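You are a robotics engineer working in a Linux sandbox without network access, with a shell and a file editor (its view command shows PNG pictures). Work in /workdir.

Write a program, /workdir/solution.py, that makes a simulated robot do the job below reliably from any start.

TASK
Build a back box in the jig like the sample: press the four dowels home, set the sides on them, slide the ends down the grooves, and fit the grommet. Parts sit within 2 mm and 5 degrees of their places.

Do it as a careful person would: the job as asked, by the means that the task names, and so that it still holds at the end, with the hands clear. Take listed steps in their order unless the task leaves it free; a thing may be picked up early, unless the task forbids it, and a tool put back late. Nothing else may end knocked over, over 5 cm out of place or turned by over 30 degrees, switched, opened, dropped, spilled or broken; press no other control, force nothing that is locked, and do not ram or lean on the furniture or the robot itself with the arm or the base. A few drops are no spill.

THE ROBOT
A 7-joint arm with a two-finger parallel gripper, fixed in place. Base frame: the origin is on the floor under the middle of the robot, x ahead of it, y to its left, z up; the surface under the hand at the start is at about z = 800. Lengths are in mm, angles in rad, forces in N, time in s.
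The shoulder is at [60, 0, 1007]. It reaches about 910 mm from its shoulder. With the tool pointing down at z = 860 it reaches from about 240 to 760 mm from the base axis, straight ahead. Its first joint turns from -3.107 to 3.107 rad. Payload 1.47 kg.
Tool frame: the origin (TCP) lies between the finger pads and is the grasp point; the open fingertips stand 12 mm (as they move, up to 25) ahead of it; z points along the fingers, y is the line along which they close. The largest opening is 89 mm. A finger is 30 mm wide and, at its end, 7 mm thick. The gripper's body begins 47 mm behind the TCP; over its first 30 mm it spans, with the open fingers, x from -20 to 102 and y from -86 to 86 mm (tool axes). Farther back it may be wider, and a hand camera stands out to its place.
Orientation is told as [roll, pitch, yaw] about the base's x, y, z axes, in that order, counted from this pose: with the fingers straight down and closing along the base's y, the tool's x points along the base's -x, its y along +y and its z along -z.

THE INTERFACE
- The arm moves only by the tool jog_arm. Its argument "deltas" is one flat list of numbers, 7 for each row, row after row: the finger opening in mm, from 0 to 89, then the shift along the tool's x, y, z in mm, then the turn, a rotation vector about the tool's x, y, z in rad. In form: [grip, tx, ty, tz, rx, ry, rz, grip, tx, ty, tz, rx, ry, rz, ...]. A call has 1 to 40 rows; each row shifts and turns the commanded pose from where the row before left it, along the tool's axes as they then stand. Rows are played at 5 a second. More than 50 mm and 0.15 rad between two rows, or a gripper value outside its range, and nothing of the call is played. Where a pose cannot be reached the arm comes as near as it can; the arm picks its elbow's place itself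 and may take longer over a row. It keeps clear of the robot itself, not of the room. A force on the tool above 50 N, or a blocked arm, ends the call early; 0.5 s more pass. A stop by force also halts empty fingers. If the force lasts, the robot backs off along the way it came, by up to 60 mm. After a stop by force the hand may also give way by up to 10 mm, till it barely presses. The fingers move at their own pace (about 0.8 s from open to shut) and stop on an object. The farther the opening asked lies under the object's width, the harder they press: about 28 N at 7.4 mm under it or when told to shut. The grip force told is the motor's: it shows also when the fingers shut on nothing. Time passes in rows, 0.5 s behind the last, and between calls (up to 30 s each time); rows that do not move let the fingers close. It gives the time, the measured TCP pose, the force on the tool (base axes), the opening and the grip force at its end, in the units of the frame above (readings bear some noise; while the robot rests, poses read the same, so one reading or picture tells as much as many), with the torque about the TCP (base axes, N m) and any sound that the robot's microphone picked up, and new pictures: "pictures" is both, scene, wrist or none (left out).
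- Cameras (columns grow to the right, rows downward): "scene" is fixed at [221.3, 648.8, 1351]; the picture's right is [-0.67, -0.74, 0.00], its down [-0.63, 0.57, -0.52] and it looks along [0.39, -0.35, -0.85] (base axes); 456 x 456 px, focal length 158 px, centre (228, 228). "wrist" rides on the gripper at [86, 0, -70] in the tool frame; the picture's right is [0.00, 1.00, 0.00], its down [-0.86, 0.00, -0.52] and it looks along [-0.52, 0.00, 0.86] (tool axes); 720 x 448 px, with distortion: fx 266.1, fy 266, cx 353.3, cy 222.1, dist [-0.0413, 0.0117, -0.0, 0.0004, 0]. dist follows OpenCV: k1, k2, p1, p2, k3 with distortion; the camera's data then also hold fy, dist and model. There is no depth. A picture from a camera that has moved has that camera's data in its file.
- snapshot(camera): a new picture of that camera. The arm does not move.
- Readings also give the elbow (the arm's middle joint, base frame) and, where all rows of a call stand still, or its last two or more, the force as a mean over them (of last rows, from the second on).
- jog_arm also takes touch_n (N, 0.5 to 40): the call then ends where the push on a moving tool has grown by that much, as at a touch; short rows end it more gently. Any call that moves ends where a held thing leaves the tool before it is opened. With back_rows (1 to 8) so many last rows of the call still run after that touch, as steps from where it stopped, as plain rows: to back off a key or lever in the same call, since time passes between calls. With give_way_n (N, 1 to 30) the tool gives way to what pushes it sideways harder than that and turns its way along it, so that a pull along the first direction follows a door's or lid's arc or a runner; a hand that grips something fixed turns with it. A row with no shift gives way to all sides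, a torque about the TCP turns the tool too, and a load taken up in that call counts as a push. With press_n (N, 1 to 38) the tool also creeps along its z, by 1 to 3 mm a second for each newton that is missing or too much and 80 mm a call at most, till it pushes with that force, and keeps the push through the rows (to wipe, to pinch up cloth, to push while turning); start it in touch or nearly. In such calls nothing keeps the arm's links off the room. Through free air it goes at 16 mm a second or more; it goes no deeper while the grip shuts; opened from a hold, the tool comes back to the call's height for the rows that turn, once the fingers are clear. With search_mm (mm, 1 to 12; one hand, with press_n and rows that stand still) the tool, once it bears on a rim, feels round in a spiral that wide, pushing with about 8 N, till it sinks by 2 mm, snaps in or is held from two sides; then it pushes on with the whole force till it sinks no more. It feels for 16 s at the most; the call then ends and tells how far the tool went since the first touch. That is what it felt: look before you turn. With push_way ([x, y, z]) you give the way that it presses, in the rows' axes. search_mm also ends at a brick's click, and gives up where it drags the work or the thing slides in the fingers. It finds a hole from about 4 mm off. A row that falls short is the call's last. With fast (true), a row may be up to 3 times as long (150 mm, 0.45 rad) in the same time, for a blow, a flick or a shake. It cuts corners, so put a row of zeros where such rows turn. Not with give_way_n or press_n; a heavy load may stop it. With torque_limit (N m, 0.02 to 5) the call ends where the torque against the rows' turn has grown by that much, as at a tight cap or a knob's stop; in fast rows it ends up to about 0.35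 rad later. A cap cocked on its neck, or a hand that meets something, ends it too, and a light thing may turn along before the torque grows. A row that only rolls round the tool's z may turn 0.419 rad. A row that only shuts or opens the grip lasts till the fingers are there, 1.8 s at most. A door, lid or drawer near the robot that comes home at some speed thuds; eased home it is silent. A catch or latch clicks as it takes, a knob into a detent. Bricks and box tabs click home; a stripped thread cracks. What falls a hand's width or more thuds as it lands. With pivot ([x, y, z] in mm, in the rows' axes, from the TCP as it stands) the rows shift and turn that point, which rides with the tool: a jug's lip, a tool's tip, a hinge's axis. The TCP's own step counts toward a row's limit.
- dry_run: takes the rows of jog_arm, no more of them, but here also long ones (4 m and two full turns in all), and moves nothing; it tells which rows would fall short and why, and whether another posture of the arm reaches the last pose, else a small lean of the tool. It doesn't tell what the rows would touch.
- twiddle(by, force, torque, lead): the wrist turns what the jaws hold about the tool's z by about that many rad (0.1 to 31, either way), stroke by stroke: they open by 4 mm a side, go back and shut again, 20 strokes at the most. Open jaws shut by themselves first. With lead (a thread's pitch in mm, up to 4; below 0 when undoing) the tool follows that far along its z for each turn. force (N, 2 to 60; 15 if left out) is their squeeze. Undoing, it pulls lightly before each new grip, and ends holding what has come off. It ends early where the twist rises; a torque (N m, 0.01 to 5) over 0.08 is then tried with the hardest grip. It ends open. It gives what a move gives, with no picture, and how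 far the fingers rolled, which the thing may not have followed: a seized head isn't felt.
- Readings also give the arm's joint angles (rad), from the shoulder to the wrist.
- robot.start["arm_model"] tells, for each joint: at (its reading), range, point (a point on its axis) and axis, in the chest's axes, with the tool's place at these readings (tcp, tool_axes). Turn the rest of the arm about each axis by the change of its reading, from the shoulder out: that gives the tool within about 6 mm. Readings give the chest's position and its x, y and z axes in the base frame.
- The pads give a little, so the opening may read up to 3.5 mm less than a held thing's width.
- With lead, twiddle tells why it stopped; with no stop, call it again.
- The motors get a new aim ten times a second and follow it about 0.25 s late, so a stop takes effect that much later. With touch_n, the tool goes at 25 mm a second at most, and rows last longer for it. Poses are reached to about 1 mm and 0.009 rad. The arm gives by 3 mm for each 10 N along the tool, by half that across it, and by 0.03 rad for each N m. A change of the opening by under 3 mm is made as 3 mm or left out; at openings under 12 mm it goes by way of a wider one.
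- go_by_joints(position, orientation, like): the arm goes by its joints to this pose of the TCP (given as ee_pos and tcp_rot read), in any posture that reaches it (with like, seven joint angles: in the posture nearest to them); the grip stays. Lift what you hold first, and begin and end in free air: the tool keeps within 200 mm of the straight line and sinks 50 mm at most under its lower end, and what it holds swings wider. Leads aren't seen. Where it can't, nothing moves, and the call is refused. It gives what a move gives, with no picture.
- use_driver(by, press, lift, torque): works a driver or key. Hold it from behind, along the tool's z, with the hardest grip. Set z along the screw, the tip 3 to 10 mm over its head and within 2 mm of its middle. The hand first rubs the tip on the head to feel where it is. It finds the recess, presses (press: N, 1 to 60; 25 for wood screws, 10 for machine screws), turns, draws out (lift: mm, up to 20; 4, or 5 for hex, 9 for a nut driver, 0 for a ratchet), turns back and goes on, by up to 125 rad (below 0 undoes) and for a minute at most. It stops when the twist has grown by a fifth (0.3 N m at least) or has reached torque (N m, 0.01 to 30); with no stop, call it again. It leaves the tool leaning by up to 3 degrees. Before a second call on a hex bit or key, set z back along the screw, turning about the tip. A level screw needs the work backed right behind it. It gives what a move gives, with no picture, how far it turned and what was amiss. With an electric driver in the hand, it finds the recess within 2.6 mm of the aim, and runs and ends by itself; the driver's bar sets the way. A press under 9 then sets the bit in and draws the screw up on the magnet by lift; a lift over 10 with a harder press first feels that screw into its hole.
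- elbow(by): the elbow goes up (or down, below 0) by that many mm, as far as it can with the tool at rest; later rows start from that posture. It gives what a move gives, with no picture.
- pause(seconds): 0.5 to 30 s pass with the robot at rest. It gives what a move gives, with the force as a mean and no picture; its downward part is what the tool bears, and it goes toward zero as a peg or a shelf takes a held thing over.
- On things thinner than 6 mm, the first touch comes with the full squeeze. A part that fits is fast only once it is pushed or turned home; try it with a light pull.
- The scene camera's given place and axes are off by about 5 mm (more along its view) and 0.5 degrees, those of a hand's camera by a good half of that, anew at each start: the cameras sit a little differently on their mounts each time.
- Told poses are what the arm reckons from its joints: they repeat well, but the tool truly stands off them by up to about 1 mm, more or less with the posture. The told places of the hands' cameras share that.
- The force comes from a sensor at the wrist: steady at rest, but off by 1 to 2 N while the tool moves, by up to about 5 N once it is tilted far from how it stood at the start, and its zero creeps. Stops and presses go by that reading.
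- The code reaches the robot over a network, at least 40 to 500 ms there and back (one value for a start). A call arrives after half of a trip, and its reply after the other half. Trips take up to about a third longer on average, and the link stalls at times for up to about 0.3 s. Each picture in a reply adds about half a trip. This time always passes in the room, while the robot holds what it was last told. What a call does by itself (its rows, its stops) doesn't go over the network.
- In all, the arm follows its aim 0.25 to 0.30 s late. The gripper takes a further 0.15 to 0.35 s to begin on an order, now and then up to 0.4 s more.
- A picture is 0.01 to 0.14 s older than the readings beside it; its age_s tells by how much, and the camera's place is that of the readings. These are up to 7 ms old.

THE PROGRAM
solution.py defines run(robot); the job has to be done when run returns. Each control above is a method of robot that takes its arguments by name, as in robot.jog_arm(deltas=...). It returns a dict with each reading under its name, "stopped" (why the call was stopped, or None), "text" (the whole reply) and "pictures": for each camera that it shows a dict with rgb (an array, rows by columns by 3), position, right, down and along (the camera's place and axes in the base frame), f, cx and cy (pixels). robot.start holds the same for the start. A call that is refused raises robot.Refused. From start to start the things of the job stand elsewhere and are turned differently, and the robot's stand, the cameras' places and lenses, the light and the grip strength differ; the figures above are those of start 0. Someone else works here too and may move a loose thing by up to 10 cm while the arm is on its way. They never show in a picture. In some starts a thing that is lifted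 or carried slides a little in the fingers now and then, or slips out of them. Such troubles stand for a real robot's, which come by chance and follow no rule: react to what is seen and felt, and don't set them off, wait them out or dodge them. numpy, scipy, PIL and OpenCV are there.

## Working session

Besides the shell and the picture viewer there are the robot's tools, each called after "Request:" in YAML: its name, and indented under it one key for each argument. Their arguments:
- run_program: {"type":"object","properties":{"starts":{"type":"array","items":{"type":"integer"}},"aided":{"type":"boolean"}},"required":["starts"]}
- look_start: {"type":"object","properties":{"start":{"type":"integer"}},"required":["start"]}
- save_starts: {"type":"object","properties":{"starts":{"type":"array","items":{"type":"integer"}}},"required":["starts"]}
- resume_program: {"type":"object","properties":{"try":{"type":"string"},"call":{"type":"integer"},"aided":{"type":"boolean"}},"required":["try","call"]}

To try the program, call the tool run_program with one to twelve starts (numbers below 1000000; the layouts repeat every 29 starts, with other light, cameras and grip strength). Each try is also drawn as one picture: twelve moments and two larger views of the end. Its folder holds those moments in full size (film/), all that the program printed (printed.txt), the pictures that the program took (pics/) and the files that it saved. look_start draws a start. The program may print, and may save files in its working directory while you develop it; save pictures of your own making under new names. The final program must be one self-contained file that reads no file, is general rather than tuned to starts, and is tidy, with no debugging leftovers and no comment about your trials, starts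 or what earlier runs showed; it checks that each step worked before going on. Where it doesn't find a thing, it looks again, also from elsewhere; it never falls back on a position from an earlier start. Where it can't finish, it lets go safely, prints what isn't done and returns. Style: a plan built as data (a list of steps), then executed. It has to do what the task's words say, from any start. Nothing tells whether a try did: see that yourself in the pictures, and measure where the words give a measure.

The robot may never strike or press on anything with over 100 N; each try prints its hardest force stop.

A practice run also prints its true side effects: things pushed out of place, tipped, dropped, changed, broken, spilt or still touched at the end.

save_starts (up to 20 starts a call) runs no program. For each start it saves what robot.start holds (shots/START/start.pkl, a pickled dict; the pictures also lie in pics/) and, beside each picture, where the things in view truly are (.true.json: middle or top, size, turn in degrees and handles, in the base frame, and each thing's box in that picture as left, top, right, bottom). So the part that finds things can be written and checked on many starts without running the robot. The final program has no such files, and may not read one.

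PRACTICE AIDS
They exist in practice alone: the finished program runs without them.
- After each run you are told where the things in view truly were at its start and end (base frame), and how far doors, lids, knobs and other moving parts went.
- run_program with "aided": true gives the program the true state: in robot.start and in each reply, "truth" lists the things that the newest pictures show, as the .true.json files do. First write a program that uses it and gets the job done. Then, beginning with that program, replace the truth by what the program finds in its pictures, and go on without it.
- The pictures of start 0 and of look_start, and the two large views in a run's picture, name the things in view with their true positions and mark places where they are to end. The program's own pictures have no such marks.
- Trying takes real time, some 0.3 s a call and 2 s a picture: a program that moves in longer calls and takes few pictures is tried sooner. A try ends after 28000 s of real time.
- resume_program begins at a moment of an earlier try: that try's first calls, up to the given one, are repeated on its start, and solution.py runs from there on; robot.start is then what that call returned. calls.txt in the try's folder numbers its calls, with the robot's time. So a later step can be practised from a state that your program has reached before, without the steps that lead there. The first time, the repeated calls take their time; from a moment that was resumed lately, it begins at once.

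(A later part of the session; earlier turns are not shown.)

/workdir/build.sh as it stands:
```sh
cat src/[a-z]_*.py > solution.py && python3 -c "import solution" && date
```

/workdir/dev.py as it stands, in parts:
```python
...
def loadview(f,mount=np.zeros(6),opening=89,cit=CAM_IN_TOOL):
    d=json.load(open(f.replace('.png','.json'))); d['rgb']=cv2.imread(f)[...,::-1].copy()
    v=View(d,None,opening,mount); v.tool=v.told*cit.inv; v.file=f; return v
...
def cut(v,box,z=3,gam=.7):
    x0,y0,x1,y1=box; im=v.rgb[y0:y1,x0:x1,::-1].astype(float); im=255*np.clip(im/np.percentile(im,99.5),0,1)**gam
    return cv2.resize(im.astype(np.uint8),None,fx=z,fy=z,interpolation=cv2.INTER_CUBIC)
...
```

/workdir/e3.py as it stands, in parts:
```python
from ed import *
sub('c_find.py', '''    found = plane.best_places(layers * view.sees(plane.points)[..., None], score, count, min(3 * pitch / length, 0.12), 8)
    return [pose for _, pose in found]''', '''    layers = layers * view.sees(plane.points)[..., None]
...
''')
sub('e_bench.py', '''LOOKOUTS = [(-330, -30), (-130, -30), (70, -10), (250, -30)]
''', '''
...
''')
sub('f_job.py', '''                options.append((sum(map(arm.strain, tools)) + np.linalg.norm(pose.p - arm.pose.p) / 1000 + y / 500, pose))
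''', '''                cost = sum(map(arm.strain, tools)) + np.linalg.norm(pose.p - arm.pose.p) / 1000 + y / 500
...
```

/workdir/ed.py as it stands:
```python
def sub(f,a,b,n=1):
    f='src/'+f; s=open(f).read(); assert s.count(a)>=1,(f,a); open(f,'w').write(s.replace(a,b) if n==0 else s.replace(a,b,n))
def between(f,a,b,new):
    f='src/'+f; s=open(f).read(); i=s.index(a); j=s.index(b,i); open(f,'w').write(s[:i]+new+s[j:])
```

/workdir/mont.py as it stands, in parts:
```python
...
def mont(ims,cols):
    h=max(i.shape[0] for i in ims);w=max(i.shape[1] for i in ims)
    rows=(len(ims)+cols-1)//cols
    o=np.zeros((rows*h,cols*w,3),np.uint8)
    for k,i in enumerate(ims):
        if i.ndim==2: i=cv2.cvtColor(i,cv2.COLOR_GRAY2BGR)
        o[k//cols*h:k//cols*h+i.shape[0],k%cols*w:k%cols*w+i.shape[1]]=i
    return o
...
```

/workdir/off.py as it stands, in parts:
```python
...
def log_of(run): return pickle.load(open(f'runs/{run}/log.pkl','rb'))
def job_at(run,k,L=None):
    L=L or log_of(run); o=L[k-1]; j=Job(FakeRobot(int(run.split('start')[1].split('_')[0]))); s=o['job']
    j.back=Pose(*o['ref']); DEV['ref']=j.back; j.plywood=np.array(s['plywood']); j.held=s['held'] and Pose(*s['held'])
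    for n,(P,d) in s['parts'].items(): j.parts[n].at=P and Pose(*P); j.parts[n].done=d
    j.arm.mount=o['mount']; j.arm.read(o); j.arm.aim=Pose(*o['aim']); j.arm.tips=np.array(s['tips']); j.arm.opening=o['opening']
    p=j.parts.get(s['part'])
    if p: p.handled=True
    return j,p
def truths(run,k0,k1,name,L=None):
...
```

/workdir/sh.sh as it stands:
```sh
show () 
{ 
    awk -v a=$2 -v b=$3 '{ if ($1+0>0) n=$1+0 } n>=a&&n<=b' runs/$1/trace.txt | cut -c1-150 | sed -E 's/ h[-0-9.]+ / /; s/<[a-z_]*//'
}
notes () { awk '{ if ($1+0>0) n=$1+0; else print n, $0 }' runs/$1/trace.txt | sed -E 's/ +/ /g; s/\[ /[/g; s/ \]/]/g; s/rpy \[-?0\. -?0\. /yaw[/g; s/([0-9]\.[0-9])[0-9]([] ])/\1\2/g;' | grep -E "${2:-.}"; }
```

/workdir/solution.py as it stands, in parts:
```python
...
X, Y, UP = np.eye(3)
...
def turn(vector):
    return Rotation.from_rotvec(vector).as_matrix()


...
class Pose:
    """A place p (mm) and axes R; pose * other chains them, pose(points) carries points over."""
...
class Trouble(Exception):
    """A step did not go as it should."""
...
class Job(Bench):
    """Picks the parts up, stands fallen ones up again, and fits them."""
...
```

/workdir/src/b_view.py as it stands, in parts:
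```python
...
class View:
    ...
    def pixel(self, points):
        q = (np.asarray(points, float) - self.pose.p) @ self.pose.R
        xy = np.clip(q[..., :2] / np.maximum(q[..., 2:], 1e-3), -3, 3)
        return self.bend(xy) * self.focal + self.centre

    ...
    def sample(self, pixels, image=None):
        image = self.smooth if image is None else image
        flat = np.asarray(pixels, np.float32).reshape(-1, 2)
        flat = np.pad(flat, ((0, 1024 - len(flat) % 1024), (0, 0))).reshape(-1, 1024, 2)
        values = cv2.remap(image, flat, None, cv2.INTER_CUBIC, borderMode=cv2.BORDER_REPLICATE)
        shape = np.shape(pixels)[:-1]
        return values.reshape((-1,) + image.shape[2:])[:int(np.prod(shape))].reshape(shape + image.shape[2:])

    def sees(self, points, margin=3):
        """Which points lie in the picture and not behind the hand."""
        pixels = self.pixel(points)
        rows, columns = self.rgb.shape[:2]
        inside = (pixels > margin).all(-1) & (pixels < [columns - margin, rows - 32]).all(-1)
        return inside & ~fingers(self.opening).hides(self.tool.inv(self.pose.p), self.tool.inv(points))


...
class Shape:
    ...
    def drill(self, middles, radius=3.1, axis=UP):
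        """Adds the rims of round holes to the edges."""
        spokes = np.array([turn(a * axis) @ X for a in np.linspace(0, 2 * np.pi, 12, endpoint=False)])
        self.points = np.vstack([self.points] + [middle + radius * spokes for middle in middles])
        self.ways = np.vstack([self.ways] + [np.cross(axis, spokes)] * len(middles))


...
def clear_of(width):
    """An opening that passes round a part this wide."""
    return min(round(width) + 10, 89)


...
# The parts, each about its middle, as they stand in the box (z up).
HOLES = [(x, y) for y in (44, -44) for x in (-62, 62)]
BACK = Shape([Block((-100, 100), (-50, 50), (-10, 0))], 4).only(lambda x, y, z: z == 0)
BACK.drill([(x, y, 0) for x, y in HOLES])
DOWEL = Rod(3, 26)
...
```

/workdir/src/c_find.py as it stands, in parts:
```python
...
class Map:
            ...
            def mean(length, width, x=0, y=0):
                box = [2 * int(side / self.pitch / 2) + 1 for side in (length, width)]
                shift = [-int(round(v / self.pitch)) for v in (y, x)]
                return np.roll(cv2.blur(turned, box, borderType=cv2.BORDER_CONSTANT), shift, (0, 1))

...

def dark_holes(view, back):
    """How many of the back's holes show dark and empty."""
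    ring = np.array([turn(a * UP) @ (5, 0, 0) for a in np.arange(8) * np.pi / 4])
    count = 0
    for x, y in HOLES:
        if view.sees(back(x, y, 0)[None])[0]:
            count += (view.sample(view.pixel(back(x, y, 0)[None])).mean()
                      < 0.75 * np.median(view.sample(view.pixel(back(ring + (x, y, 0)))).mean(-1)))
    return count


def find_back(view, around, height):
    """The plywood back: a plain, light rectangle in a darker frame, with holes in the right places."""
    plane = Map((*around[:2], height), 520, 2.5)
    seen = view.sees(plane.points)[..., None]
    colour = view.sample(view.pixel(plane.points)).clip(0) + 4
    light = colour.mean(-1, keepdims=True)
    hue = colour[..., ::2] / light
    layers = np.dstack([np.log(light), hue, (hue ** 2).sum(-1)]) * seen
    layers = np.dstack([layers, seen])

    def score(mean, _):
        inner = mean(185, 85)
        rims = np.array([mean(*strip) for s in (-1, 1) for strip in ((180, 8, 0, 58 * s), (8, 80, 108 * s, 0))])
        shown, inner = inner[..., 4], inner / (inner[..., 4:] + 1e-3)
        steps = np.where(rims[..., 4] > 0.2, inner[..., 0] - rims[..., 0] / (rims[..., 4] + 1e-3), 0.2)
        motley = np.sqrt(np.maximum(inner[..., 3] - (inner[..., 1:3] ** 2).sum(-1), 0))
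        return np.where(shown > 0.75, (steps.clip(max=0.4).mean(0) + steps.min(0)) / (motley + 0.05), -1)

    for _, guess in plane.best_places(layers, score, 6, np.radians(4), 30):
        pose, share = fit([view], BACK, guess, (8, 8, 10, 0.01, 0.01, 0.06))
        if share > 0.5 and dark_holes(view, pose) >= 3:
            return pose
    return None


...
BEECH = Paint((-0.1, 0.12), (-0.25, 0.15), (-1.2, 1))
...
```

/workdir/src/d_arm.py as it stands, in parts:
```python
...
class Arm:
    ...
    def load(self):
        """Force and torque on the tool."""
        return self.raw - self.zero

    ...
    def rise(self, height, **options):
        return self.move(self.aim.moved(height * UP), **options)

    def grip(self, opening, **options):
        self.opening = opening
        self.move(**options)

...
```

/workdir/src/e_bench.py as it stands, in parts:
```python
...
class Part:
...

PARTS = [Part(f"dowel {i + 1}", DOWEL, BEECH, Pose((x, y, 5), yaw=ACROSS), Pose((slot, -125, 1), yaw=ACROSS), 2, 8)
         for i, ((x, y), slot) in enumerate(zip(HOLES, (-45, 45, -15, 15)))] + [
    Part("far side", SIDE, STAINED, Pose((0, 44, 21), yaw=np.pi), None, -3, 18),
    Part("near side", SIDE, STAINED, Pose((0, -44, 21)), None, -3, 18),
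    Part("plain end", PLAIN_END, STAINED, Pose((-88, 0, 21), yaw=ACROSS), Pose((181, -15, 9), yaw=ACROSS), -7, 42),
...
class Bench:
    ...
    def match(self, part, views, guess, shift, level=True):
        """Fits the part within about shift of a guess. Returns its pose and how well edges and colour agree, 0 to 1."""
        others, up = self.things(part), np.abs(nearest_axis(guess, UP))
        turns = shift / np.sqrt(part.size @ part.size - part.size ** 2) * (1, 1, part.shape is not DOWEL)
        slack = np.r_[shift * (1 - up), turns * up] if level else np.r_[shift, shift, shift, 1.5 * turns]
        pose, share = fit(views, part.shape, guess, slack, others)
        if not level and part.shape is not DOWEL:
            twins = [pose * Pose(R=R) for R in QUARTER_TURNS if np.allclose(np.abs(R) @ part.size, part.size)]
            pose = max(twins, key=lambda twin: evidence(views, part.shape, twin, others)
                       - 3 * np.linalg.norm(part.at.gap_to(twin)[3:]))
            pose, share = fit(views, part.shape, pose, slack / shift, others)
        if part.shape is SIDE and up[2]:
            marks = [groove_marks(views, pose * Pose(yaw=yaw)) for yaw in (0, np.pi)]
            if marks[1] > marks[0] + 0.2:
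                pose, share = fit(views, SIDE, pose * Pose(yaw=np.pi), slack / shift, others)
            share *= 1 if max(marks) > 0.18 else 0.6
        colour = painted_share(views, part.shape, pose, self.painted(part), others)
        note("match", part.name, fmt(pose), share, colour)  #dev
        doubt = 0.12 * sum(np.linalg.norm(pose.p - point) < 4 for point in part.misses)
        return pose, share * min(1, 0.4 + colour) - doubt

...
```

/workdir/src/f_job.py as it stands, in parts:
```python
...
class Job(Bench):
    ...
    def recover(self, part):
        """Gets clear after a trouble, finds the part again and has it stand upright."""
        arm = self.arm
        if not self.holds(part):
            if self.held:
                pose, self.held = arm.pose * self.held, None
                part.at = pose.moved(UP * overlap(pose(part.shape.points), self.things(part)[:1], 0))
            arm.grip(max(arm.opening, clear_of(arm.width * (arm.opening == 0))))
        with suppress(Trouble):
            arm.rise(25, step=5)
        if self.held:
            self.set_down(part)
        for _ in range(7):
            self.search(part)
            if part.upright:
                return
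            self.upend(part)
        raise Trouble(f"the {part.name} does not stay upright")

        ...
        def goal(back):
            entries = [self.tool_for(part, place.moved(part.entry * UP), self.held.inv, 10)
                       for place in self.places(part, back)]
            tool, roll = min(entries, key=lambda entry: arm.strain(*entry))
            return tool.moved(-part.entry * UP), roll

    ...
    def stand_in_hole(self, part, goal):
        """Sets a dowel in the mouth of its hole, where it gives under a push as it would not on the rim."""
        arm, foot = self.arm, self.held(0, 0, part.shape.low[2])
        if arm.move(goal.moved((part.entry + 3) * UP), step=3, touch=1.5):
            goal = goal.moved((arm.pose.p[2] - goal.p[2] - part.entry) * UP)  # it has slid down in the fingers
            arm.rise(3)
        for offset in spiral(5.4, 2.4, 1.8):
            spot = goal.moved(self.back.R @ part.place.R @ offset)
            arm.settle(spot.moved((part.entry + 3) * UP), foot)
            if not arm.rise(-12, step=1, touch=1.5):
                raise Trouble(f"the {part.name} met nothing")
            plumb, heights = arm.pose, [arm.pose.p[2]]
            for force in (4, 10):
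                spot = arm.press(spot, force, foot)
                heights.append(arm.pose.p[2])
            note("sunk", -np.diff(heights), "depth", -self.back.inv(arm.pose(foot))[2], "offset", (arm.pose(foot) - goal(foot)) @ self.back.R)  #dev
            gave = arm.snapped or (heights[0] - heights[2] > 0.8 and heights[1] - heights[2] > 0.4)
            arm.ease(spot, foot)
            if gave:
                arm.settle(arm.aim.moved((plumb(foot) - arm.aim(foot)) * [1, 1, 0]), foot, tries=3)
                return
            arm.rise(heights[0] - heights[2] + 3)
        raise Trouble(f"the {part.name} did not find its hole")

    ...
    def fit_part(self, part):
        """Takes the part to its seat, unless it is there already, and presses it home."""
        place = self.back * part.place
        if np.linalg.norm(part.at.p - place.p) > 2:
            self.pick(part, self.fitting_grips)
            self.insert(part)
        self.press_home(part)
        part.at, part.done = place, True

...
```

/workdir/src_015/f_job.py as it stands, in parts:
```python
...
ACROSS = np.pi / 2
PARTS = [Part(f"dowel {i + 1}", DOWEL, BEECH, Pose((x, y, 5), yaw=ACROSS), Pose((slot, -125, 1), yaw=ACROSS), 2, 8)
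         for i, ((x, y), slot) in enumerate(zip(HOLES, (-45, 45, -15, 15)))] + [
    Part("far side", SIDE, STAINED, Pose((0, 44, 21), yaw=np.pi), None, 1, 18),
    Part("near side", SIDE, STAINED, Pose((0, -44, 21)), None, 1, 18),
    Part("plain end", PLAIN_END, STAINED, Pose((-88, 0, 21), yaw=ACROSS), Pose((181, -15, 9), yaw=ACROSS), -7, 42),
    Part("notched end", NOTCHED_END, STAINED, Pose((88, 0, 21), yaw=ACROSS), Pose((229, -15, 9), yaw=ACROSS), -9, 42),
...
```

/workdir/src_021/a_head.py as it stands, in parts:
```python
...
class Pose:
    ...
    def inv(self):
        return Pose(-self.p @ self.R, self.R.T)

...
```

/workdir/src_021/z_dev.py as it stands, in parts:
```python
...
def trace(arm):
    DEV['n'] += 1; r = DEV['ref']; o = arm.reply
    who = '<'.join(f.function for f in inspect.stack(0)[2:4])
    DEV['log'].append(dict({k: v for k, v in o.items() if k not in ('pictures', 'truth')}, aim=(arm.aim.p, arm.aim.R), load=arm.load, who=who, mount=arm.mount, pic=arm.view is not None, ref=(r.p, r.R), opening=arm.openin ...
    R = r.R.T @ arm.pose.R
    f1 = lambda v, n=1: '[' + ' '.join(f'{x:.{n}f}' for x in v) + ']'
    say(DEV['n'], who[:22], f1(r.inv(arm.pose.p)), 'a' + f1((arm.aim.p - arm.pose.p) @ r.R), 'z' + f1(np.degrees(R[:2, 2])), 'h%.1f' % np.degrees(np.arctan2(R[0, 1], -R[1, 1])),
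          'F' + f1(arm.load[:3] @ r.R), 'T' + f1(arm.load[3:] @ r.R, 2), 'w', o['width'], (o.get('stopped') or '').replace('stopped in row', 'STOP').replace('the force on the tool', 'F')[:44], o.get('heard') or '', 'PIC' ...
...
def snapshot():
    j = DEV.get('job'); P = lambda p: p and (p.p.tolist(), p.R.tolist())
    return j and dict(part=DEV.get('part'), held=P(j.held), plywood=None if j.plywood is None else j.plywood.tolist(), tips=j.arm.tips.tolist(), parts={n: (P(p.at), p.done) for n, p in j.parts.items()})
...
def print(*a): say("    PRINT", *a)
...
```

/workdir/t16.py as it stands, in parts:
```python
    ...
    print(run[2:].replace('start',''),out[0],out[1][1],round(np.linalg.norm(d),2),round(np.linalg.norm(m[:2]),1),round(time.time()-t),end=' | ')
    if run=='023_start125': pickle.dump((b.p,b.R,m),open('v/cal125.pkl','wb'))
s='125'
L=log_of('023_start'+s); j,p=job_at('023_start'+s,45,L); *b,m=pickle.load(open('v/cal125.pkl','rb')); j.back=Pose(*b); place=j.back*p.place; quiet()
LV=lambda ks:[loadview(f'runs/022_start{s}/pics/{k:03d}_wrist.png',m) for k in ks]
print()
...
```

View /workdir/v/a.png

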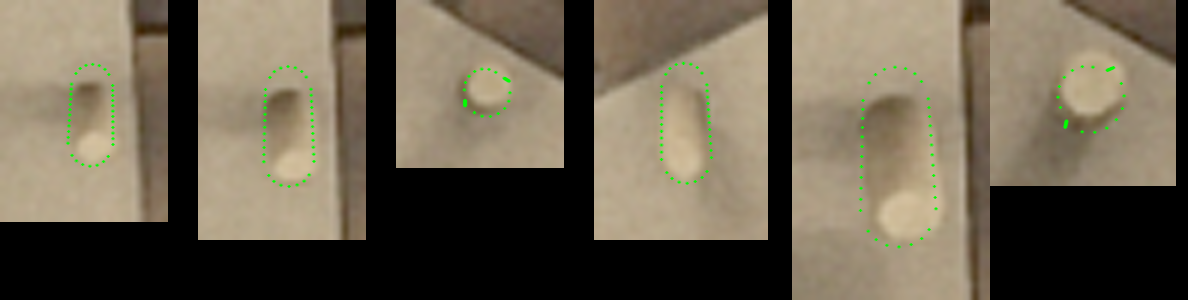

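```bash
cd /workdir && python3 - <<'EOF'
from ed import *
between('c_find.py','def dark_holes(','def find_back(','''def hole_shades(views, holes):
    """How light each hole in sight shows against the wood round it; an empty one is dark."""
    ring = np.array([turn(a * UP) @ (5, 0, 0) for a in np.arange(8) * np.pi / 4])
    shades = []
    for view, hole in product(views, holes):
        if view.sees(hole[None])[0]:
            middle, *rim = view.sample(view.pixel([hole, *(hole + ring)])).mean(-1)
            shades.append(middle / (np.median(rim) + 1e-3))
    return np.array(shades)


''')
sub('c_find.py','dark_holes(view, pose) >= 3','np.sum(hole_shades([view], pose(HOLES)) < 0.75) >= 3')
sub('b_view.py','HOLES = [(x, y) for y in (44, -44) for x in (-62, 62)]','HOLES = np.array([(x, y, 0) for y in (44, -44) for x in (-62, 62)])')
sub('b_view.py','BACK.drill([(x, y, 0) for x, y in HOLES])','BACK.drill(HOLES)')
between('e_bench.py','PARTS = [','    Part("far side"','''PARTS = [
    *(Part(f"dowel {i + 1}", DOWEL, BEECH, Pose(hole + 5 * UP, yaw=ACROSS), Pose((slot, -125, 1), yaw=ACROSS), 2, 8)
      for i, (hole, slot) in enumerate(zip(HOLES, (-45, 45, -15, 15)))),
''')
sub('e_bench.py','''            share *= 1 if max(marks) > 0.18 else 0.6
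''','''            share *= 1 if max(marks) > 0.18 else 0.6
        if part.shape is DOWEL and up[2]:  # it shows but faintly on the back, but it fills the hole that it stands in
            shades = hole_shades(views, [hole for hole in self.back(HOLES) if np.linalg.norm((hole - pose.p)[:2]) < 3])
            share += 0.2 * np.sign(shades.mean() - 0.55) if len(shades) else 0
''')
sub('f_job.py','''        if np.linalg.norm(part.at.p - place.p) > 2:
''','''        gap = part.at.p - place.p
        if np.linalg.norm(gap[:2]) > 3 or gap[2] > 4:
''')
EOF
grep -n HOLES src/*.py | cut -c1-100; cat > t17.py <<'EOF'
from off import *
s='123'; L=log_of('023_start'+s); j,p=job_at('023_start'+s,140,L); place=j.back*p.place
ims=[]
for k in (125,161,322,323,324):
    v=loadview(f'runs/022_start{s}/pics/{k:03d}_wrist.png',L[-1]['mount'])
    ims.append(cut(v,(300,200,420,330),z=3,gam=.6) if k<300 else cut(v,(180,40,540,430),z=1,gam=.7))
cv2.imwrite('v/a.png',mont(ims,5))
EOF
python3 t17.py;  sed -n 128,165p runs/022_start123/calls.txt | awk '{printf "%s:%.1f ", $1, $2-p; p=$2}'
cp sol_022.py solution.py; cat >> solution.py <<'EOF'

def run(robot):
    show = lambda r: print([l for l in r["text"].split("\n") if not l.startswith(("chest", "joint", "elbow", "grip", "contact", "time", "width"))], r.get("stopped"))
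    show(robot.start)
    r = robot.snapshot(camera="wrist")
    T = r.get("truth") or []; T = T["things"] if isinstance(T, dict) else T
    print([(t["centre"], t["tilt"]) for t in T if "dowel" in t["name"]])
EOF
```

```text
src/b_view.py:314:HOLES = np.array([(x, y, 0) for y in (44, -44) for x in (-62, 62)])
src/b_view.py:316:BACK.drill(HOLES)
src/c_find.py:70:        if share > 0.5 and np.sum(hole_shades([view], pose(HOLES)) < 0.75) >= 3:
src/e_bench.py:35:      for i, (hole, slot) in enumerate(zip(HOLES, (-45, 45, -15, 15)))),
src/e_bench.py:185:            shades = hole_shades(views, [hole for hole in self.back(HOLES) if np.
128:343.1 129:1.9 130:4.1 131:2.1 132:2.3 133:1.5 134:1.4 135:1.5 136:1.9 137:1.5 138:1.5 139:1.4 140:2.3 141:1.5 142:1.4 143:1.7 144:1.5 145:1.5 146:1.5 147:1.4 148:2.0 149:1.5 150:1.5 151:1.7 152:1.6 153:1.5 154:2.0 155:1.6 156:1.4 157:1.6 158:1.8 159:1.5 160:1.4 161:1.5 162:1.5 163:1.5 164:1.8 165:1.4 
```

View /workdir/v/a.png

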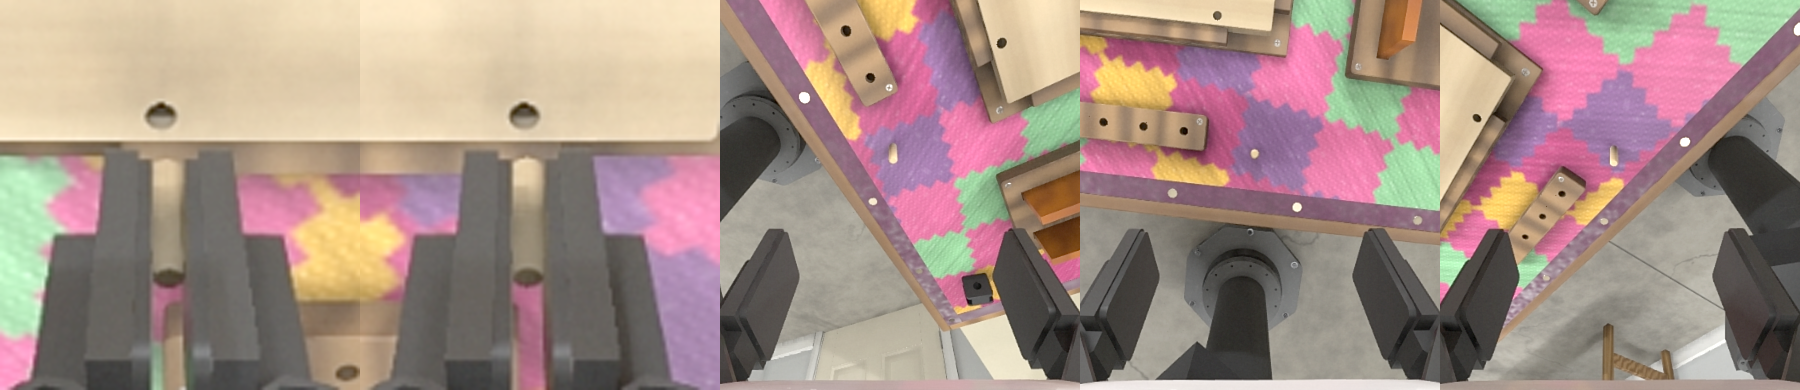

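Request:
resume_program:
  try: "022_start120"
  call: 124
  aided: true

```text
start 120: the program ran to its end; ended at 329 s after 1 calls; force stops 0; side effects: bb dowel4 is still touched; picture: runs/030_start120/film.png
truly, at the start (base frame, mm): grooved side middle [172.0, 619.0, 821.0], turned 106.0 degrees; grooved side middle [241.0, 708.0, 821.0], turned 124.0 degrees; plain end middle [596.0, 368.0, 825.0], turned -41.0 degrees; notched end middle [633.0, 336.0, 825.0], turned -41.0 degrees; cable grommet middle [477.0, 345.0, 813.0], turned 27.0 degrees; wooden dowel middle [354.0, 434.0, 817.0], turned -41.0 degrees; wooden dowel middle [377.0, 414.0, 817.0], turned -41.0 degrees; wooden dowel middle [399.0, 395.0, 817.0], turned -41.0 degrees; wooden dowel middle [422.0, 375.0, 817.0], turned -41.0 degrees; plywood back middle [470.0, 499.0, 811.0], turned -41.0 degrees
truly, at the end (base frame, mm): grooved side middle [172.0, 619.0, 821.0], turned 106.0 degrees; grooved side middle [241.0, 708.0, 821.0], turned 124.0 degrees; plain end middle [596.0, 368.0, 825.0], turned -41.0 degrees; notched end middle [633.0, 336.0, 825.0], turned -41.0 degrees; cable grommet middle [477.0, 345.0, 813.0], turned 27.0 degrees; wooden dowel middle [452.0, 572.0, 821.0], turned -38.0 degrees; wooden dowel middle [545.0, 490.0, 828.0], turned -42.0 degrees; plywood back middle [470.0, 498.0, 811.0], turned -41.0 degrees; four-switch carton middle [504.0, 685.0, 815.0], turned 103.0 degrees; sample box middle [751.0, 478.0, 826.0], turned -41.0 degrees; three-socket carton middle [595.0, 700.0, 829.0], turned -79.0 degrees; two-socket carton middle [491.0, 743.0, 815.0], turned 102.0 degrees; three-socket carton middle [580.0, 796.0, 835.0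], turned -77.0 degrees; two-socket carton middle [478.0, 800.0, 815.0], turned -77.0 degrees; two-socket carton middle [361.0, 806.0, 815.0], turned -77.0 degrees; shipping carton lid middle [683.0, 840.0, 890.0], turned to -0.0 degrees (shut 0.0, open 170.0)
truly, parts that move: shipping carton lid turns from 0 (shut) to 170 (open) degrees: -0 at the start, -0 to -0 on the way, -0 at the end
['ee_pos: [548.5, 490.2, 854.6]', 'tcp_rot: [0.005, 0.005, -2.283]', 'mean force: [0.1, 0.04, 0.67]', 'torque: [-0.01, 0.01, 0.01]'] None
[([452.0, 572.0, 821.0], 0), ([545.0, 490.0, 828.0], 15)]
```

```bash
cd /workdir && python3 - <<'EOF'
import glob,re,numpy as np
np.set_printoptions(suppress=True,precision=2,linewidth=200)
A=[]
for f in sorted(glob.glob('runs/02[013]_*/trace.txt')+glob.glob('runs/01[789]_*/trace.txt')):
    n=0
    for l in open(f):
        m=re.match(r'(\d+) ',l)
        if m: n=int(m[1])
        if l.strip().startswith('sunk'):
            v=[float(x) for x in re.findall(r'-?\d+\.?\d*',l)]
            ok=v[0]+v[1]>.8 and v[1]>.4
            A.append(v[:3]+[ok])
            if not ok or v[2]<2.0 or v[1]<.7: print(f[5:-10],n,l.strip(),ok)
A=np.array(A); print(len(A)); print(np.percentile(A[A[:,3]>0],[0,2,10,50,90,100],axis=0).T)
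EOF
```

```text
017_start31 199 sunk [0.7 1. ] depth -9.31 offset [-0.07  0.12  6.2 ] True
017_start44 158 sunk [0.4 0.6] depth -9.93 offset [-0.42  0.14  6.89] True
018_start35 20 sunk [1.  0.4] depth 2.79 offset [0.07 0.08 5.21] False
018_start35 27 sunk [-0. -0.] depth 0.89 offset [0.16 2.49 7.11] False
018_start50 88 sunk [0.6 0.5] depth 1.4 offset [-0.01  0.12  6.6 ] True
020_start3 189 sunk [0.1 1.2] depth 1.57 offset [0.31 0.37 6.43] True
020_start31 50 sunk [0.6 0.4] depth 2.78 offset [ 0.16 -0.55  5.22] False
020_start31 56 sunk [-0.2 -0. ] depth 1.07 offset [0.28 1.64 6.93] False
020_start31 63 sunk [0.6 0.4] depth 2.47 offset [ 0.2  -1.56  5.53] False
021_start76 72 sunk [0.7 0.4] depth 1.9 offset [0.08 0.13 6.1 ] False
021_start76 79 sunk [0.3 0.7] depth 1.7 offset [-0.06  1.13  6.3 ] True
175
[[ 0.    0.14  0.4   0.7   1.    1.3 ]
 [ 0.5   0.8   1.    1.3   1.9   2.8 ]
 [-9.93  1.62  2.3   2.8   3.5   4.89]
 [ 1.    1.    1.    1.    1.    1.  ]]
```

```bash
cd /workdir && python3 - <<'EOF'
from ed import *
sub('f_job.py','''            gave = arm.snapped or (heights[0] - heights[2] > 0.8 and heights[1] - heights[2] > 0.4)
''','''            sunk, depth = heights[0] - heights[2], goal.p[2] + part.entry - heights[2]
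            gave = arm.snapped or sunk + depth > 2.6 or (sunk > 0.8 and heights[1] - heights[2] > 0.4)
''')
sub('f_job.py','arm.rise(heights[0] - heights[2] + 3)','arm.rise(sunk + 3)')
sub('f_job.py','''            arm.grip(max(arm.opening, clear_of(arm.width * (arm.opening == 0))))
''','''            if arm.opening == 0 and arm.width > 2:
                arm.grip(clear_of(arm.width))
''')
EOF
cat > t18.py <<'EOF'
from off import *
import collections
Z=collections.Counter();Tl=collections.Counter()
for r in sorted(glob.glob('runs/'+sys.argv[1]+'/log.pkl')):
    L=pickle.load(open(r,'rb')); b=Pose(*L[-1]['ref']); last={}
    for o in L:
        T=o.get('truth') or []; T=T['things'] if isinstance(T,dict) else T
        for t in T:
            for p in PARTS:
                if o['job']['parts'][p.name][1] and t['name']==[y for x,y in TRUE_NAMES.items() if x in p.name][0] and np.linalg.norm(b.inv(t['centre'])-p.place.p)<8: last[p.name]=t
    for n,t in last.items(): Z[t['name'][-6:],t['centre'][2]]+=1; Tl[t['name'][-6:],t['tilt']]+=1
print(sorted(Z.items())); print(sorted(Tl.items()))
EOF
python3 t18.py '02[013]*'
```

```text
[((' dowel', 820.0), 41), ((' dowel', 821.0), 44), (('d side', 837.0), 38), (('ed end', 837.0), 19), (('in end', 837.0), 19), (('rommet', 844.0), 19)]
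[((' dowel', 0), 52), ((' dowel', 1), 26), ((' dowel', 2), 5), ((' dowel', 178), 1), ((' dowel', 179), 1), (('d side', 0), 38), (('ed end', 0), 19), (('in end', 0), 19), (('rommet', 0), 19)]
```

```bash
cd /workdir && sh build.sh && cat >> solution.py <<'EOF'
_press = Job.press_home
FAKE = {"dowel 1": "after", "dowel 2": "after", "dowel 3": "before", "dowel 4": "after", "near side": "after", "plain end": "after", "grommet": "after"}
def _fake(self, part):
    when = FAKE.pop(part.name, None)
    if when == "before": raise Trouble("fake")
    _press(self, part)
    if when: raise Trouble("fake")
Job.press_home = _fake
EOF
```

```text
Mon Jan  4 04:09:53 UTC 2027
```

Request:
run_program:
  starts: [125,123,119,66]
  aided: true

```text
start 125: the program ran to its end; ended at 1743 s after 589 calls; force stops 0; side effects: none; picture: runs/031_start125/film.png
truly, at the start (base frame, mm): grooved side middle [135.0, 581.0, 821.0], turned 51.0 degrees; grooved side middle [-21.0, 731.0, 821.0], turned 80.0 degrees; plain end middle [364.0, 356.0, 825.0], turned -47.0 degrees; notched end middle [396.0, 321.0, 825.0], turned -47.0 degrees; cable grommet middle [384.0, 583.0, 813.0], turned -67.0 degrees; sample box middle [529.0, 450.0, 826.0], turned -47.0 degrees; plywood back middle [251.0, 498.0, 811.0], turned -47.0 degrees
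truly, at the end (base frame, mm): grooved side middle [269.0, 529.0, 844.0], turned 122.0 degrees; grooved side middle [29.0, 537.0, 821.0], turned -47.0 degrees; plain end middle [364.0, 356.0, 825.0], turned -47.0 degrees; notched end middle [396.0, 321.0, 825.0], turned -47.0 degrees; wooden dowel middle [160.0, 535.0, 828.0], turned -58.0 degrees; wooden dowel middle [227.0, 430.0, 828.0], turned -59.0 degrees; plywood back middle [232.0, 506.0, 818.0], turned -58.0 degrees; four-switch carton middle [304.0, 680.0, 815.0], turned 97.0 degrees; two-socket carton middle [297.0, 739.0, 815.0], turned 97.0 degrees; three-socket carton middle [396.0, 686.0, 829.0], turned -85.0 degrees; sample box middle [529.0, 450.0, 826.0], turned -47.0 degrees; two-socket carton middle [174.0, 816.0, 815.0], turned -83.0 degrees; two-socket carton middle [290.0, 798.0, 815.0], turned -83.0 degrees
truly, parts that move: shipping carton lid turns from 0 (shut) to 170 (open) degrees: -0 at the start, -0 to -0 on the way, -0 at the end

start 123: the program ran to its end; ended at 1136 s after 414 calls; force stops 0; side effects: none; picture: runs/031_start123/film.png
truly, at the start (base frame, mm): grooved side middle [336.0, 632.0, 821.0], turned 13.0 degrees; grooved side middle [196.0, 732.0, 821.0], turned 92.0 degrees; plain end middle [553.0, 356.0, 825.0], turned -52.0 degrees; notched end middle [583.0, 318.0, 825.0], turned -52.0 degrees; cable grommet middle [525.0, 211.0, 813.0], turned -65.0 degrees; wooden dowel middle [327.0, 466.0, 817.0], turned -52.0 degrees; wooden dowel middle [345.0, 442.0, 817.0], turned -52.0 degrees; wooden dowel middle [364.0, 418.0, 817.0], turned -52.0 degrees; wooden dowel middle [382.0, 395.0, 817.0], turned -52.0 degrees; plywood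 back middle [453.0, 508.0, 811.0], turned -52.0 degrees
truly, at the end (base frame, mm): grooved side middle [487.0, 535.0, 837.0], turned 128.0 degrees; grooved side middle [418.0, 480.0, 837.0], turned -52.0 degrees; plain end middle [398.0, 576.0, 837.0], turned -52.0 degrees; notched end middle [507.0, 438.0, 837.0], turned -52.0 degrees; cable grommet middle [507.0, 438.0, 844.0], turned -51.0 degrees; plywood back middle [453.0, 507.0, 811.0], turned -52.0 degrees; four-switch carton middle [520.0, 685.0, 815.0], turned 92.0 degrees; two-socket carton middle [518.0, 744.0, 815.0], turned 92.0 degrees; three-socket carton middle [613.0, 682.0, 829.0], turned -90.0 degrees; sample box middle [726.0, 436.0, 826.0], turned -52.0 degrees; two-socket carton middle [401.0, 830.0, 815.0], turned -88.0 degrees; two-socket carton middle [516.0, 803.0, 815.0], turned -88.0 degrees
truly, parts that move: shipping carton lid turns from 0 (shut) to 170 (open) degrees: -0 at the start, -0 to -0 on the way, -0 at the end

start 119: the program ran to its end; ended at 1058 s after 416 calls; force stops 0; side effects: none; picture: runs/031_start119/film.png
truly, at the start (base frame, mm): grooved side middle [365.0, 461.0, 821.0], turned -47.0 degrees; grooved side middle [410.0, 677.0, 821.0], turned 161.0 degrees; plain end middle [668.0, 343.0, 825.0], turned -49.0 degrees; notched end middle [699.0, 306.0, 825.0], turned -49.0 degrees; cable grommet middle [698.0, 212.0, 813.0], turned 116.0 degrees; wooden dowel middle [437.0, 443.0, 817.0], turned -49.0 degrees; wooden dowel middle [457.0, 420.0, 817.0], turned -49.0 degrees; wooden dowel middle [476.0, 397.0, 817.0], turned -49.0 degrees; wooden dowel middle [496.0, 374.0, 817.0], turned -49.0 degrees; plywood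 back middle [562.0, 490.0, 811.0], turned -49.0 degrees
truly, at the end (base frame, mm): grooved side middle [594.0, 518.0, 837.0], turned 131.0 degrees; grooved side middle [528.0, 461.0, 837.0], turned -49.0 degrees; plain end middle [504.0, 557.0, 837.0], turned -49.0 degrees; notched end middle [618.0, 423.0, 837.0], turned -49.0 degrees; cable grommet middle [617.0, 422.0, 844.0], turned 130.0 degrees; plywood back middle [561.0, 490.0, 811.0], turned -49.0 degrees; four-switch carton middle [622.0, 670.0, 815.0], turned 95.0 degrees; two-socket carton middle [617.0, 728.0, 815.0], turned 94.0 degrees; three-socket carton middle [714.0, 671.0, 829.0], turned -87.0 degrees; sample box middle [837.0, 430.0, 826.0], turned -49.0 degrees; two-socket carton middle [497.0, 810.0, 815.0], turned -85.0 degrees; two-socket carton middle [613.0, 787.0, 815.0], turned -85.0 degrees
truly, parts that move: shipping carton lid turns from 0 (shut) to 170 (open) degrees: -0 at the start, -0 to -0 on the way, -0 at the end

start 66: the program ran to its end; ended at 1120 s after 442 calls; force stops 0; side effects: none; picture: runs/031_start66/film.png
truly, at the start (base frame, mm): grooved side middle [290.0, 632.0, 821.0], turned -118.0 degrees; grooved side middle [362.0, 550.0, 821.0], turned -146.0 degrees; plain end middle [655.0, 321.0, 825.0], turned -45.0 degrees; notched end middle [690.0, 288.0, 825.0], turned -45.0 degrees; cable grommet middle [665.0, 469.0, 813.0], turned 50.0 degrees; wooden dowel middle [417.0, 402.0, 817.0], turned -45.0 degrees; wooden dowel middle [439.0, 381.0, 817.0], turned -45.0 degrees; wooden dowel middle [460.0, 360.0, 817.0], turned -45.0 degrees; wooden dowel middle [481.0, 339.0, 817.0], turned -45.0 degrees
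truly, at the end (base frame, mm): grooved side middle [506.0, 428.0, 837.0], turned -45.0 degrees; grooved side middle [568.0, 490.0, 837.0], turned 135.0 degrees; plain end middle [474.0, 520.0, 837.0], turned -45.0 degrees; notched end middle [600.0, 398.0, 837.0], turned -45.0 degrees; cable grommet middle [600.0, 397.0, 844.0], turned 135.0 degrees; plywood back middle [537.0, 459.0, 811.0], turned -45.0 degrees; four-switch carton middle [582.0, 643.0, 815.0], turned 99.0 degrees; two-socket carton middle [573.0, 702.0, 815.0], turned 99.0 degrees; three-socket carton middle [675.0, 652.0, 829.0], turned -83.0 degrees; sample box middle [817.0, 422.0, 826.0], turned -45.0 degrees; two-socket carton middle [447.0, 773.0, 815.0], turned -81.0 degrees; two-socket carton middle [564.0, 760.0, 815.0], turned -80.0 degrees
truly, parts that move: shipping carton lid turns from 0 (shut) to 170 (open) degrees: -0 at the start, -0 to -0 on the way, -0 at the end
```

```bash
cd /workdir && . ./sh.sh; for s in 125 123 119 66; do echo == $s; notes 031_start$s 'FOUND|PRINT|RESYNC' | sed -E 's/ true.*//; s/PRINT //; s/FOUND/F/' | cut -c1-75 | head -24 | tr '\n' ';'; echo; done; notes 031_start119 'final|seat' | cut -c1-90 | tail -9
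```

```text
== 125
16 F far side [-139.6 -28.9 5.] yaw[97.6] 0.8;19 F near side [-356.1 -40.9 5.] yaw[127.1] 0.8;22 F grommet [28.8 154.7 -2.5] yaw[69.8] 0.7;59 dowel 1: fake;66 F dowel 1 [-61.7 44.0 3.8] rpy [-1.0 1.0 89.9] 0.9;110 dowel 2: fake;117 F dowel 2 [62.6 44.1 2.8] rpy [-2.7 2.2 89.9] 0.9;148 dowel 3: fake;160 F dowel 3 [-62.3 -45.1 12.2] rpy [-0.6 0.4 90.] 0.7;235 dowel 4: fake;246 F dowel 4 [62.0 -43.9 4.2] rpy [-2.3 1.4 89.9] 0.9;294 near side: stopped in row 6: the held thing left the tool; the commande;301 F near side [-375.6 -58.7 -10.] rpy [-90. 0. 128.1] 0.9;302 near side: the near side is not where it was;309 F near side [-330.3 -5.1 -10.] rpy [-90. 0. 127.0] 0.9;326 F near side [-280.7 -114.6 -10.] rpy [-90. -0. -164.9] 0.8;350 F near side [-120.9 -135.0 84.] rpy [75.6 -90. 0.] 0.7;369 F near side [-180.6 -134.4 5.] yaw[0.2] 0.9;404 near side: the near side did not find its way in;406 near side: stopped in row 22: the held thing left the tool; the command;418 F near side [-197.5 -134.4 5.] yaw[-0.2] 0.9;454 near side: the near side stands 7 mm too high;464 F near side [0.8 -44.9 27.9] rpy [-2.9 0.0 0.0] 0.9;499 near side: the near side stands 7 mm too high;
== 123
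15 F far side [-335.3 -63.1 5.] yaw[144.1] 0.9;18 F near side [-169.9 -15.0 5.] yaw[64.3] 0.8;21 F grommet [278.0 -126.5 -2.5] yaw[76.] 0.7;50 dowel 1: fake;57 F dowel 1 [-61.8 44.6 4.1] rpy [-0.7 2.1 89.9] 1.0;102 dowel 2: fake;109 F dowel 2 [61.5 44.5 3.2] rpy [-0.8 1.8 89.9] 1.0;138 dowel 3: fake;145 F dowel 3 [-61.5 -43.6 12.7] rpy [-0.2 -0.0 90.] 0.8;213 dowel 4: fake;221 F dowel 4 [63.0 -44.6 -5.7] rpy [-6.9 5.0 89.6] 0.9;288 near side: fake;296 F near side [0.5 -44.6 21.] yaw[-0.0] 0.9;327 plain end: fake;335 F plain end [-87.8 -1.1 20.9] rpy [0.2 -0.0 89.9] 0.7;391 grommet: fake;398 F grommet [87.8 -0.1 28.5] rpy [-0.2 -0.2 89.8] 0.7;414 The box is built.;
== 119
15 F far side [-105.9 -168.4 5.] yaw[2.1] 0.8;18 F near side [-240.7 7.1 5.] yaw[-149.8] 0.8;21 F grommet [299.6 -77.6 -2.5] yaw[74.8] 0.7;50 dowel 1: fake;57 F dowel 1 [-62.3 44.2 3.9] rpy [-0.4 2.3 89.9] 0.8;100 dowel 2: fake;107 F dowel 2 [61.4 44.6 3.1] rpy [2.2 0.8 90.0] 1.0;134 dowel 3: fake;141 F dowel 3 [-61.7 -43.3 12.6] rpy [0.9 1.5 90.0] 0.8;204 dowel 4: fake;211 F dowel 4 [61.9 -43.7 3.2] rpy [2.4 1.0 90.0] 0.8;269 near side: fake;276 F near side [-0.6 -43.9 21.] yaw[0.1] 0.8;313 plain end: fake;320 F plain end [-88.7 3.3 21.3] rpy [0.1 0.0 90.0] 0.9;395 grommet: fake;402 F grommet [87.6 -1.1 29.3] rpy [0.1 0.1 89.5] 0.7;416 The box is built.;
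== 66
17 F far side [-188.5 -58.6 5.] yaw[-101.2] 0.8;20 F near side [-296.7 -51.3 5.] yaw[-73.4] 0.8;23 F grommet [83.7 96.5 -2.5] yaw[-174.7] 0.8;53 dowel 1: fake;60 F dowel 1 [-62.1 44.0 4.5] rpy [0.8 1.6 90.0] 0.9;104 dowel 2: fake;111 F dowel 2 [61.9 43.8 3.4] rpy [2.6 1.1 90.0] 0.8;140 dowel 3: fake;147 F dowel 3 [-62.4 -43.2 7.1] rpy [3.5 0.5 90.0] 0.8;198 dowel 4: fake;205 F dowel 4 [59.0 -43.9 -6.3] rpy [19.4 0.0 90.] 0.8;279 near side: fake;287 F near side [0.2 -44.5 21.] yaw[0.1] 0.8;318 plain end: the plain end did not find its way in;331 F plain end [-138.4 -114.7 5.] yaw[105.7] 0.8;356 plain end: fake;364 F plain end [-87.5 -1.0 21.3] rpy [0.1 0.0 90.4] 0.9;422 grommet: fake;429 F grommet [88.1 0.1 28.9] rpy [-0.2 0.1 -89.5] 0.7;442 The box is built.;
294 seat [-0.5 -0.2 0.] yaw[0.] 0.94
327 seat [-0.2 -0.8 0.] yaw[0.] 0.87
354 seat [-0.0 -0.6 0.] yaw[0.] 0.96
379 seat [-0.5 -0.9 0.] yaw[0.] 0.87
414 final [0.1 0.7 0.0] rpy [0.7 -0.0 0.0] 0.99
414 final [-0.0 -0.5 0.2] rpy [-0.4 0.1 -0.0] 0.92
414 final [-0.1 0.4 0.4] rpy [0.5 0.0 -0.0] 0.95
414 final [-1.2 0.3 0.1] rpy [-0.3 0.9 -0.5] 0.88
414 final [-1.0 0.5 0.2] rpy [-0.3 0.3 -0.2] 0.76
```

```bash
cd /workdir && . ./sh.sh; show 031_start125 370 382 | grep -v match | cut -c1-125;  notes 031_start125 '^(4[1-9][0-9]|5[0-9][0-9]) +(in hand|seat|height|proud|PRINT|FOUND)' | cut -c1-110 | head -36; python3 - <<'EOF'
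from off import *
truths('031_start125',1,600,'plywood')
EOF
```

```text
370 travel [-181.0 -134.7 71.8] a[0.4 0.4 -0.8] z[0.0 0.2] F[-0.1 0.4 0.7] T[-0.08 -0.06 -0.01] w 22.6   PIC
371 settle [-180.5 -134.9 59.6] a[-0.2 0.5 -0.6] z[0.0 0.2] F[0.0 0.6 1.0] T[-0.06 -0.02 -0.01] w 22.6   
372 rise [-181.0 -134.5 27.5] a[0.4 0.1 -0.5] z[0.0 0.3] F[0.0 -0.4 -0.0] T[0.01 -0.01 0.01] w 22.6   
373 pick [-181.0 -134.5 27.3] a[0.4 0.2 -0.3] z[0.0 0.2] F[-0.1 -0.2 -0.2] T[-0.03 -0.04 0.00] w 22.6   PIC
374 grip [-181.0 -134.5 27.3] a[0.4 0.2 -0.3] z[-0.0 0.2] F[0.0 -0.1 0.1] T[-0.04 0.05 0.01] w 11.8   
375 rise [-180.3 -134.4 38.7] a[-0.3 0.1 0.3] z[-0.0 0.2] F[0.0 -0.2 -0.6] T[-0.04 -0.03 0.01] w 11.8   
376 travel [-0.9 -44.3 77.2] a[0.8 0.4 0.1] z[0.1 -0.1] F[-0.0 -0.2 -0.7] T[0.01 0.00 0.01] w 11.8   PIC
    in hand [0.  0.2 0. ] rpy [0.   0.   0.17] 0.85 slid [-0.1   0.19  0.73] rpy [0.   0.33 0.14] 0.92
    seat [ 0.1  -0.58  0.  ] rpy [0. 0. 0.] 0.98
377 settle [-0.6 -44.7 64.3] a[0.6 0.0 -0.0] z[-0.0 -0.1] F[0.0 0.3 -0.0] T[-0.08 -0.01 0.00] w 11.8   
378 settle [0.3 -44.3 64.3] a[0.4 -0.3 -0.0] z[0.1 -0.1] F[-0.0 0.0 0.1] T[-0.01 -0.02 0.00] w 11.8   
379 settle [0.3 -44.3 64.3] a[0.0 -0.6 -0.0] z[-0.0 -0.1] F[-0.1 0.0 0.2] T[-0.03 -0.04 -0.01] w 11.8   
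380 rise [-0.2 -44.7 58.8] a[0.5 -0.2 0.0] z[0.1 -0.1] F[0.3 0.1 -0.3] T[-0.03 -0.06 0.00] w 11.8 STOP 5: F changed by as muc
381 bear [0.1 -45.3 57.5] a[0.8 -0.4 -1.0] z[0.0 0.1] F[-0.4 1.9 0.7] T[0.06 0.05 -0.02] w 11.8   
382 slide_in [0.1 -45.4 57.4] a[0.7 -0.2 -0.9] z[0.0 0.1] F[-0.5 2.5 1.1] T[0.07 0.03 -0.02] w 11.8   
418 FOUND near side [-197.5 -134.4 5.] yaw[-0.2] 0.9 true [1. 0. 1.] yaw -0 tilt 0
425 in hand [0. 0.1 -0.] yaw[0.0] 0.7 slid [0.2 0.0 0.9] rpy [0. 0.1 0.1] 0.96
425 seat [-0.2 0.9 0.] yaw[0.] 0.67
435 height 7.6 offset [0.9 -3.4 7.6]
440 proud 6.91
446 proud 7.01
454 proud 7.11
454 PRINT near side: the near side stands 7 mm too high
464 FOUND near side [0.8 -44.9 27.9] rpy [-2.9 0.0 0.0] 0.9 true [0. -0. 1.] yaw -0 tilt 3
473 in hand [0. 0.0 0.] yaw[-0.0] 0.7 slid [0.2 0.0 1.1] rpy [0. 0.3 0.0] 0.92
473 seat [-0.3 0.3 0.] yaw[0.] 0.71
480 height 7.0 offset [0.8 -3.4 7.0]
485 proud 7.01
490 proud 7.11
499 proud 7.01
499 PRINT near side: the near side stands 7 mm too high
508 FOUND near side [0.7 -45.5 27.8] rpy [-4.2 -0.0 0.4] 0.8 true [-0. -0. 1.] yaw -0 tilt 4
518 in hand [0. -0.0 0.] yaw[0.1] 0.8 slid [-0.0 -0.1 1.1] rpy [0. 0.6 0.1] 0.86
518 seat [-0.5 -0.9 0.] yaw[0.] 0.54
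536 PRINT near side: the near side did not find its way in
552 FOUND near side [-200.2 -133.4 5.] yaw[0.0] 0.8 true [-0. 0. 1.] yaw -0 tilt 0
560 in hand [-0. 0.3 0.] yaw[0.1] 0.6 slid [-0.2 0.3 0.4] rpy [0. 0.2 0.1] 0.87
560 seat [-0.4 -1.2 0.] yaw[0.] 0.56
580 PRINT near side: the near side did not find its way in
580 PRINT Stopped: the near side could not be fitted
589 PRINT Not fitted: near side, plain end, notched end, grommet
  2 [ 0. -1. -4.] yaw -0 tilt 0
  112 [ 1.  0. -4.] yaw -0 tilt 0
  409 [ 0. -3. -0.] yaw -0 tilt 4
  456 [ 0. -2. -0.] yaw -0 tilt 4
  518 [ 0. -5. -0.] yaw -0 tilt 4
```

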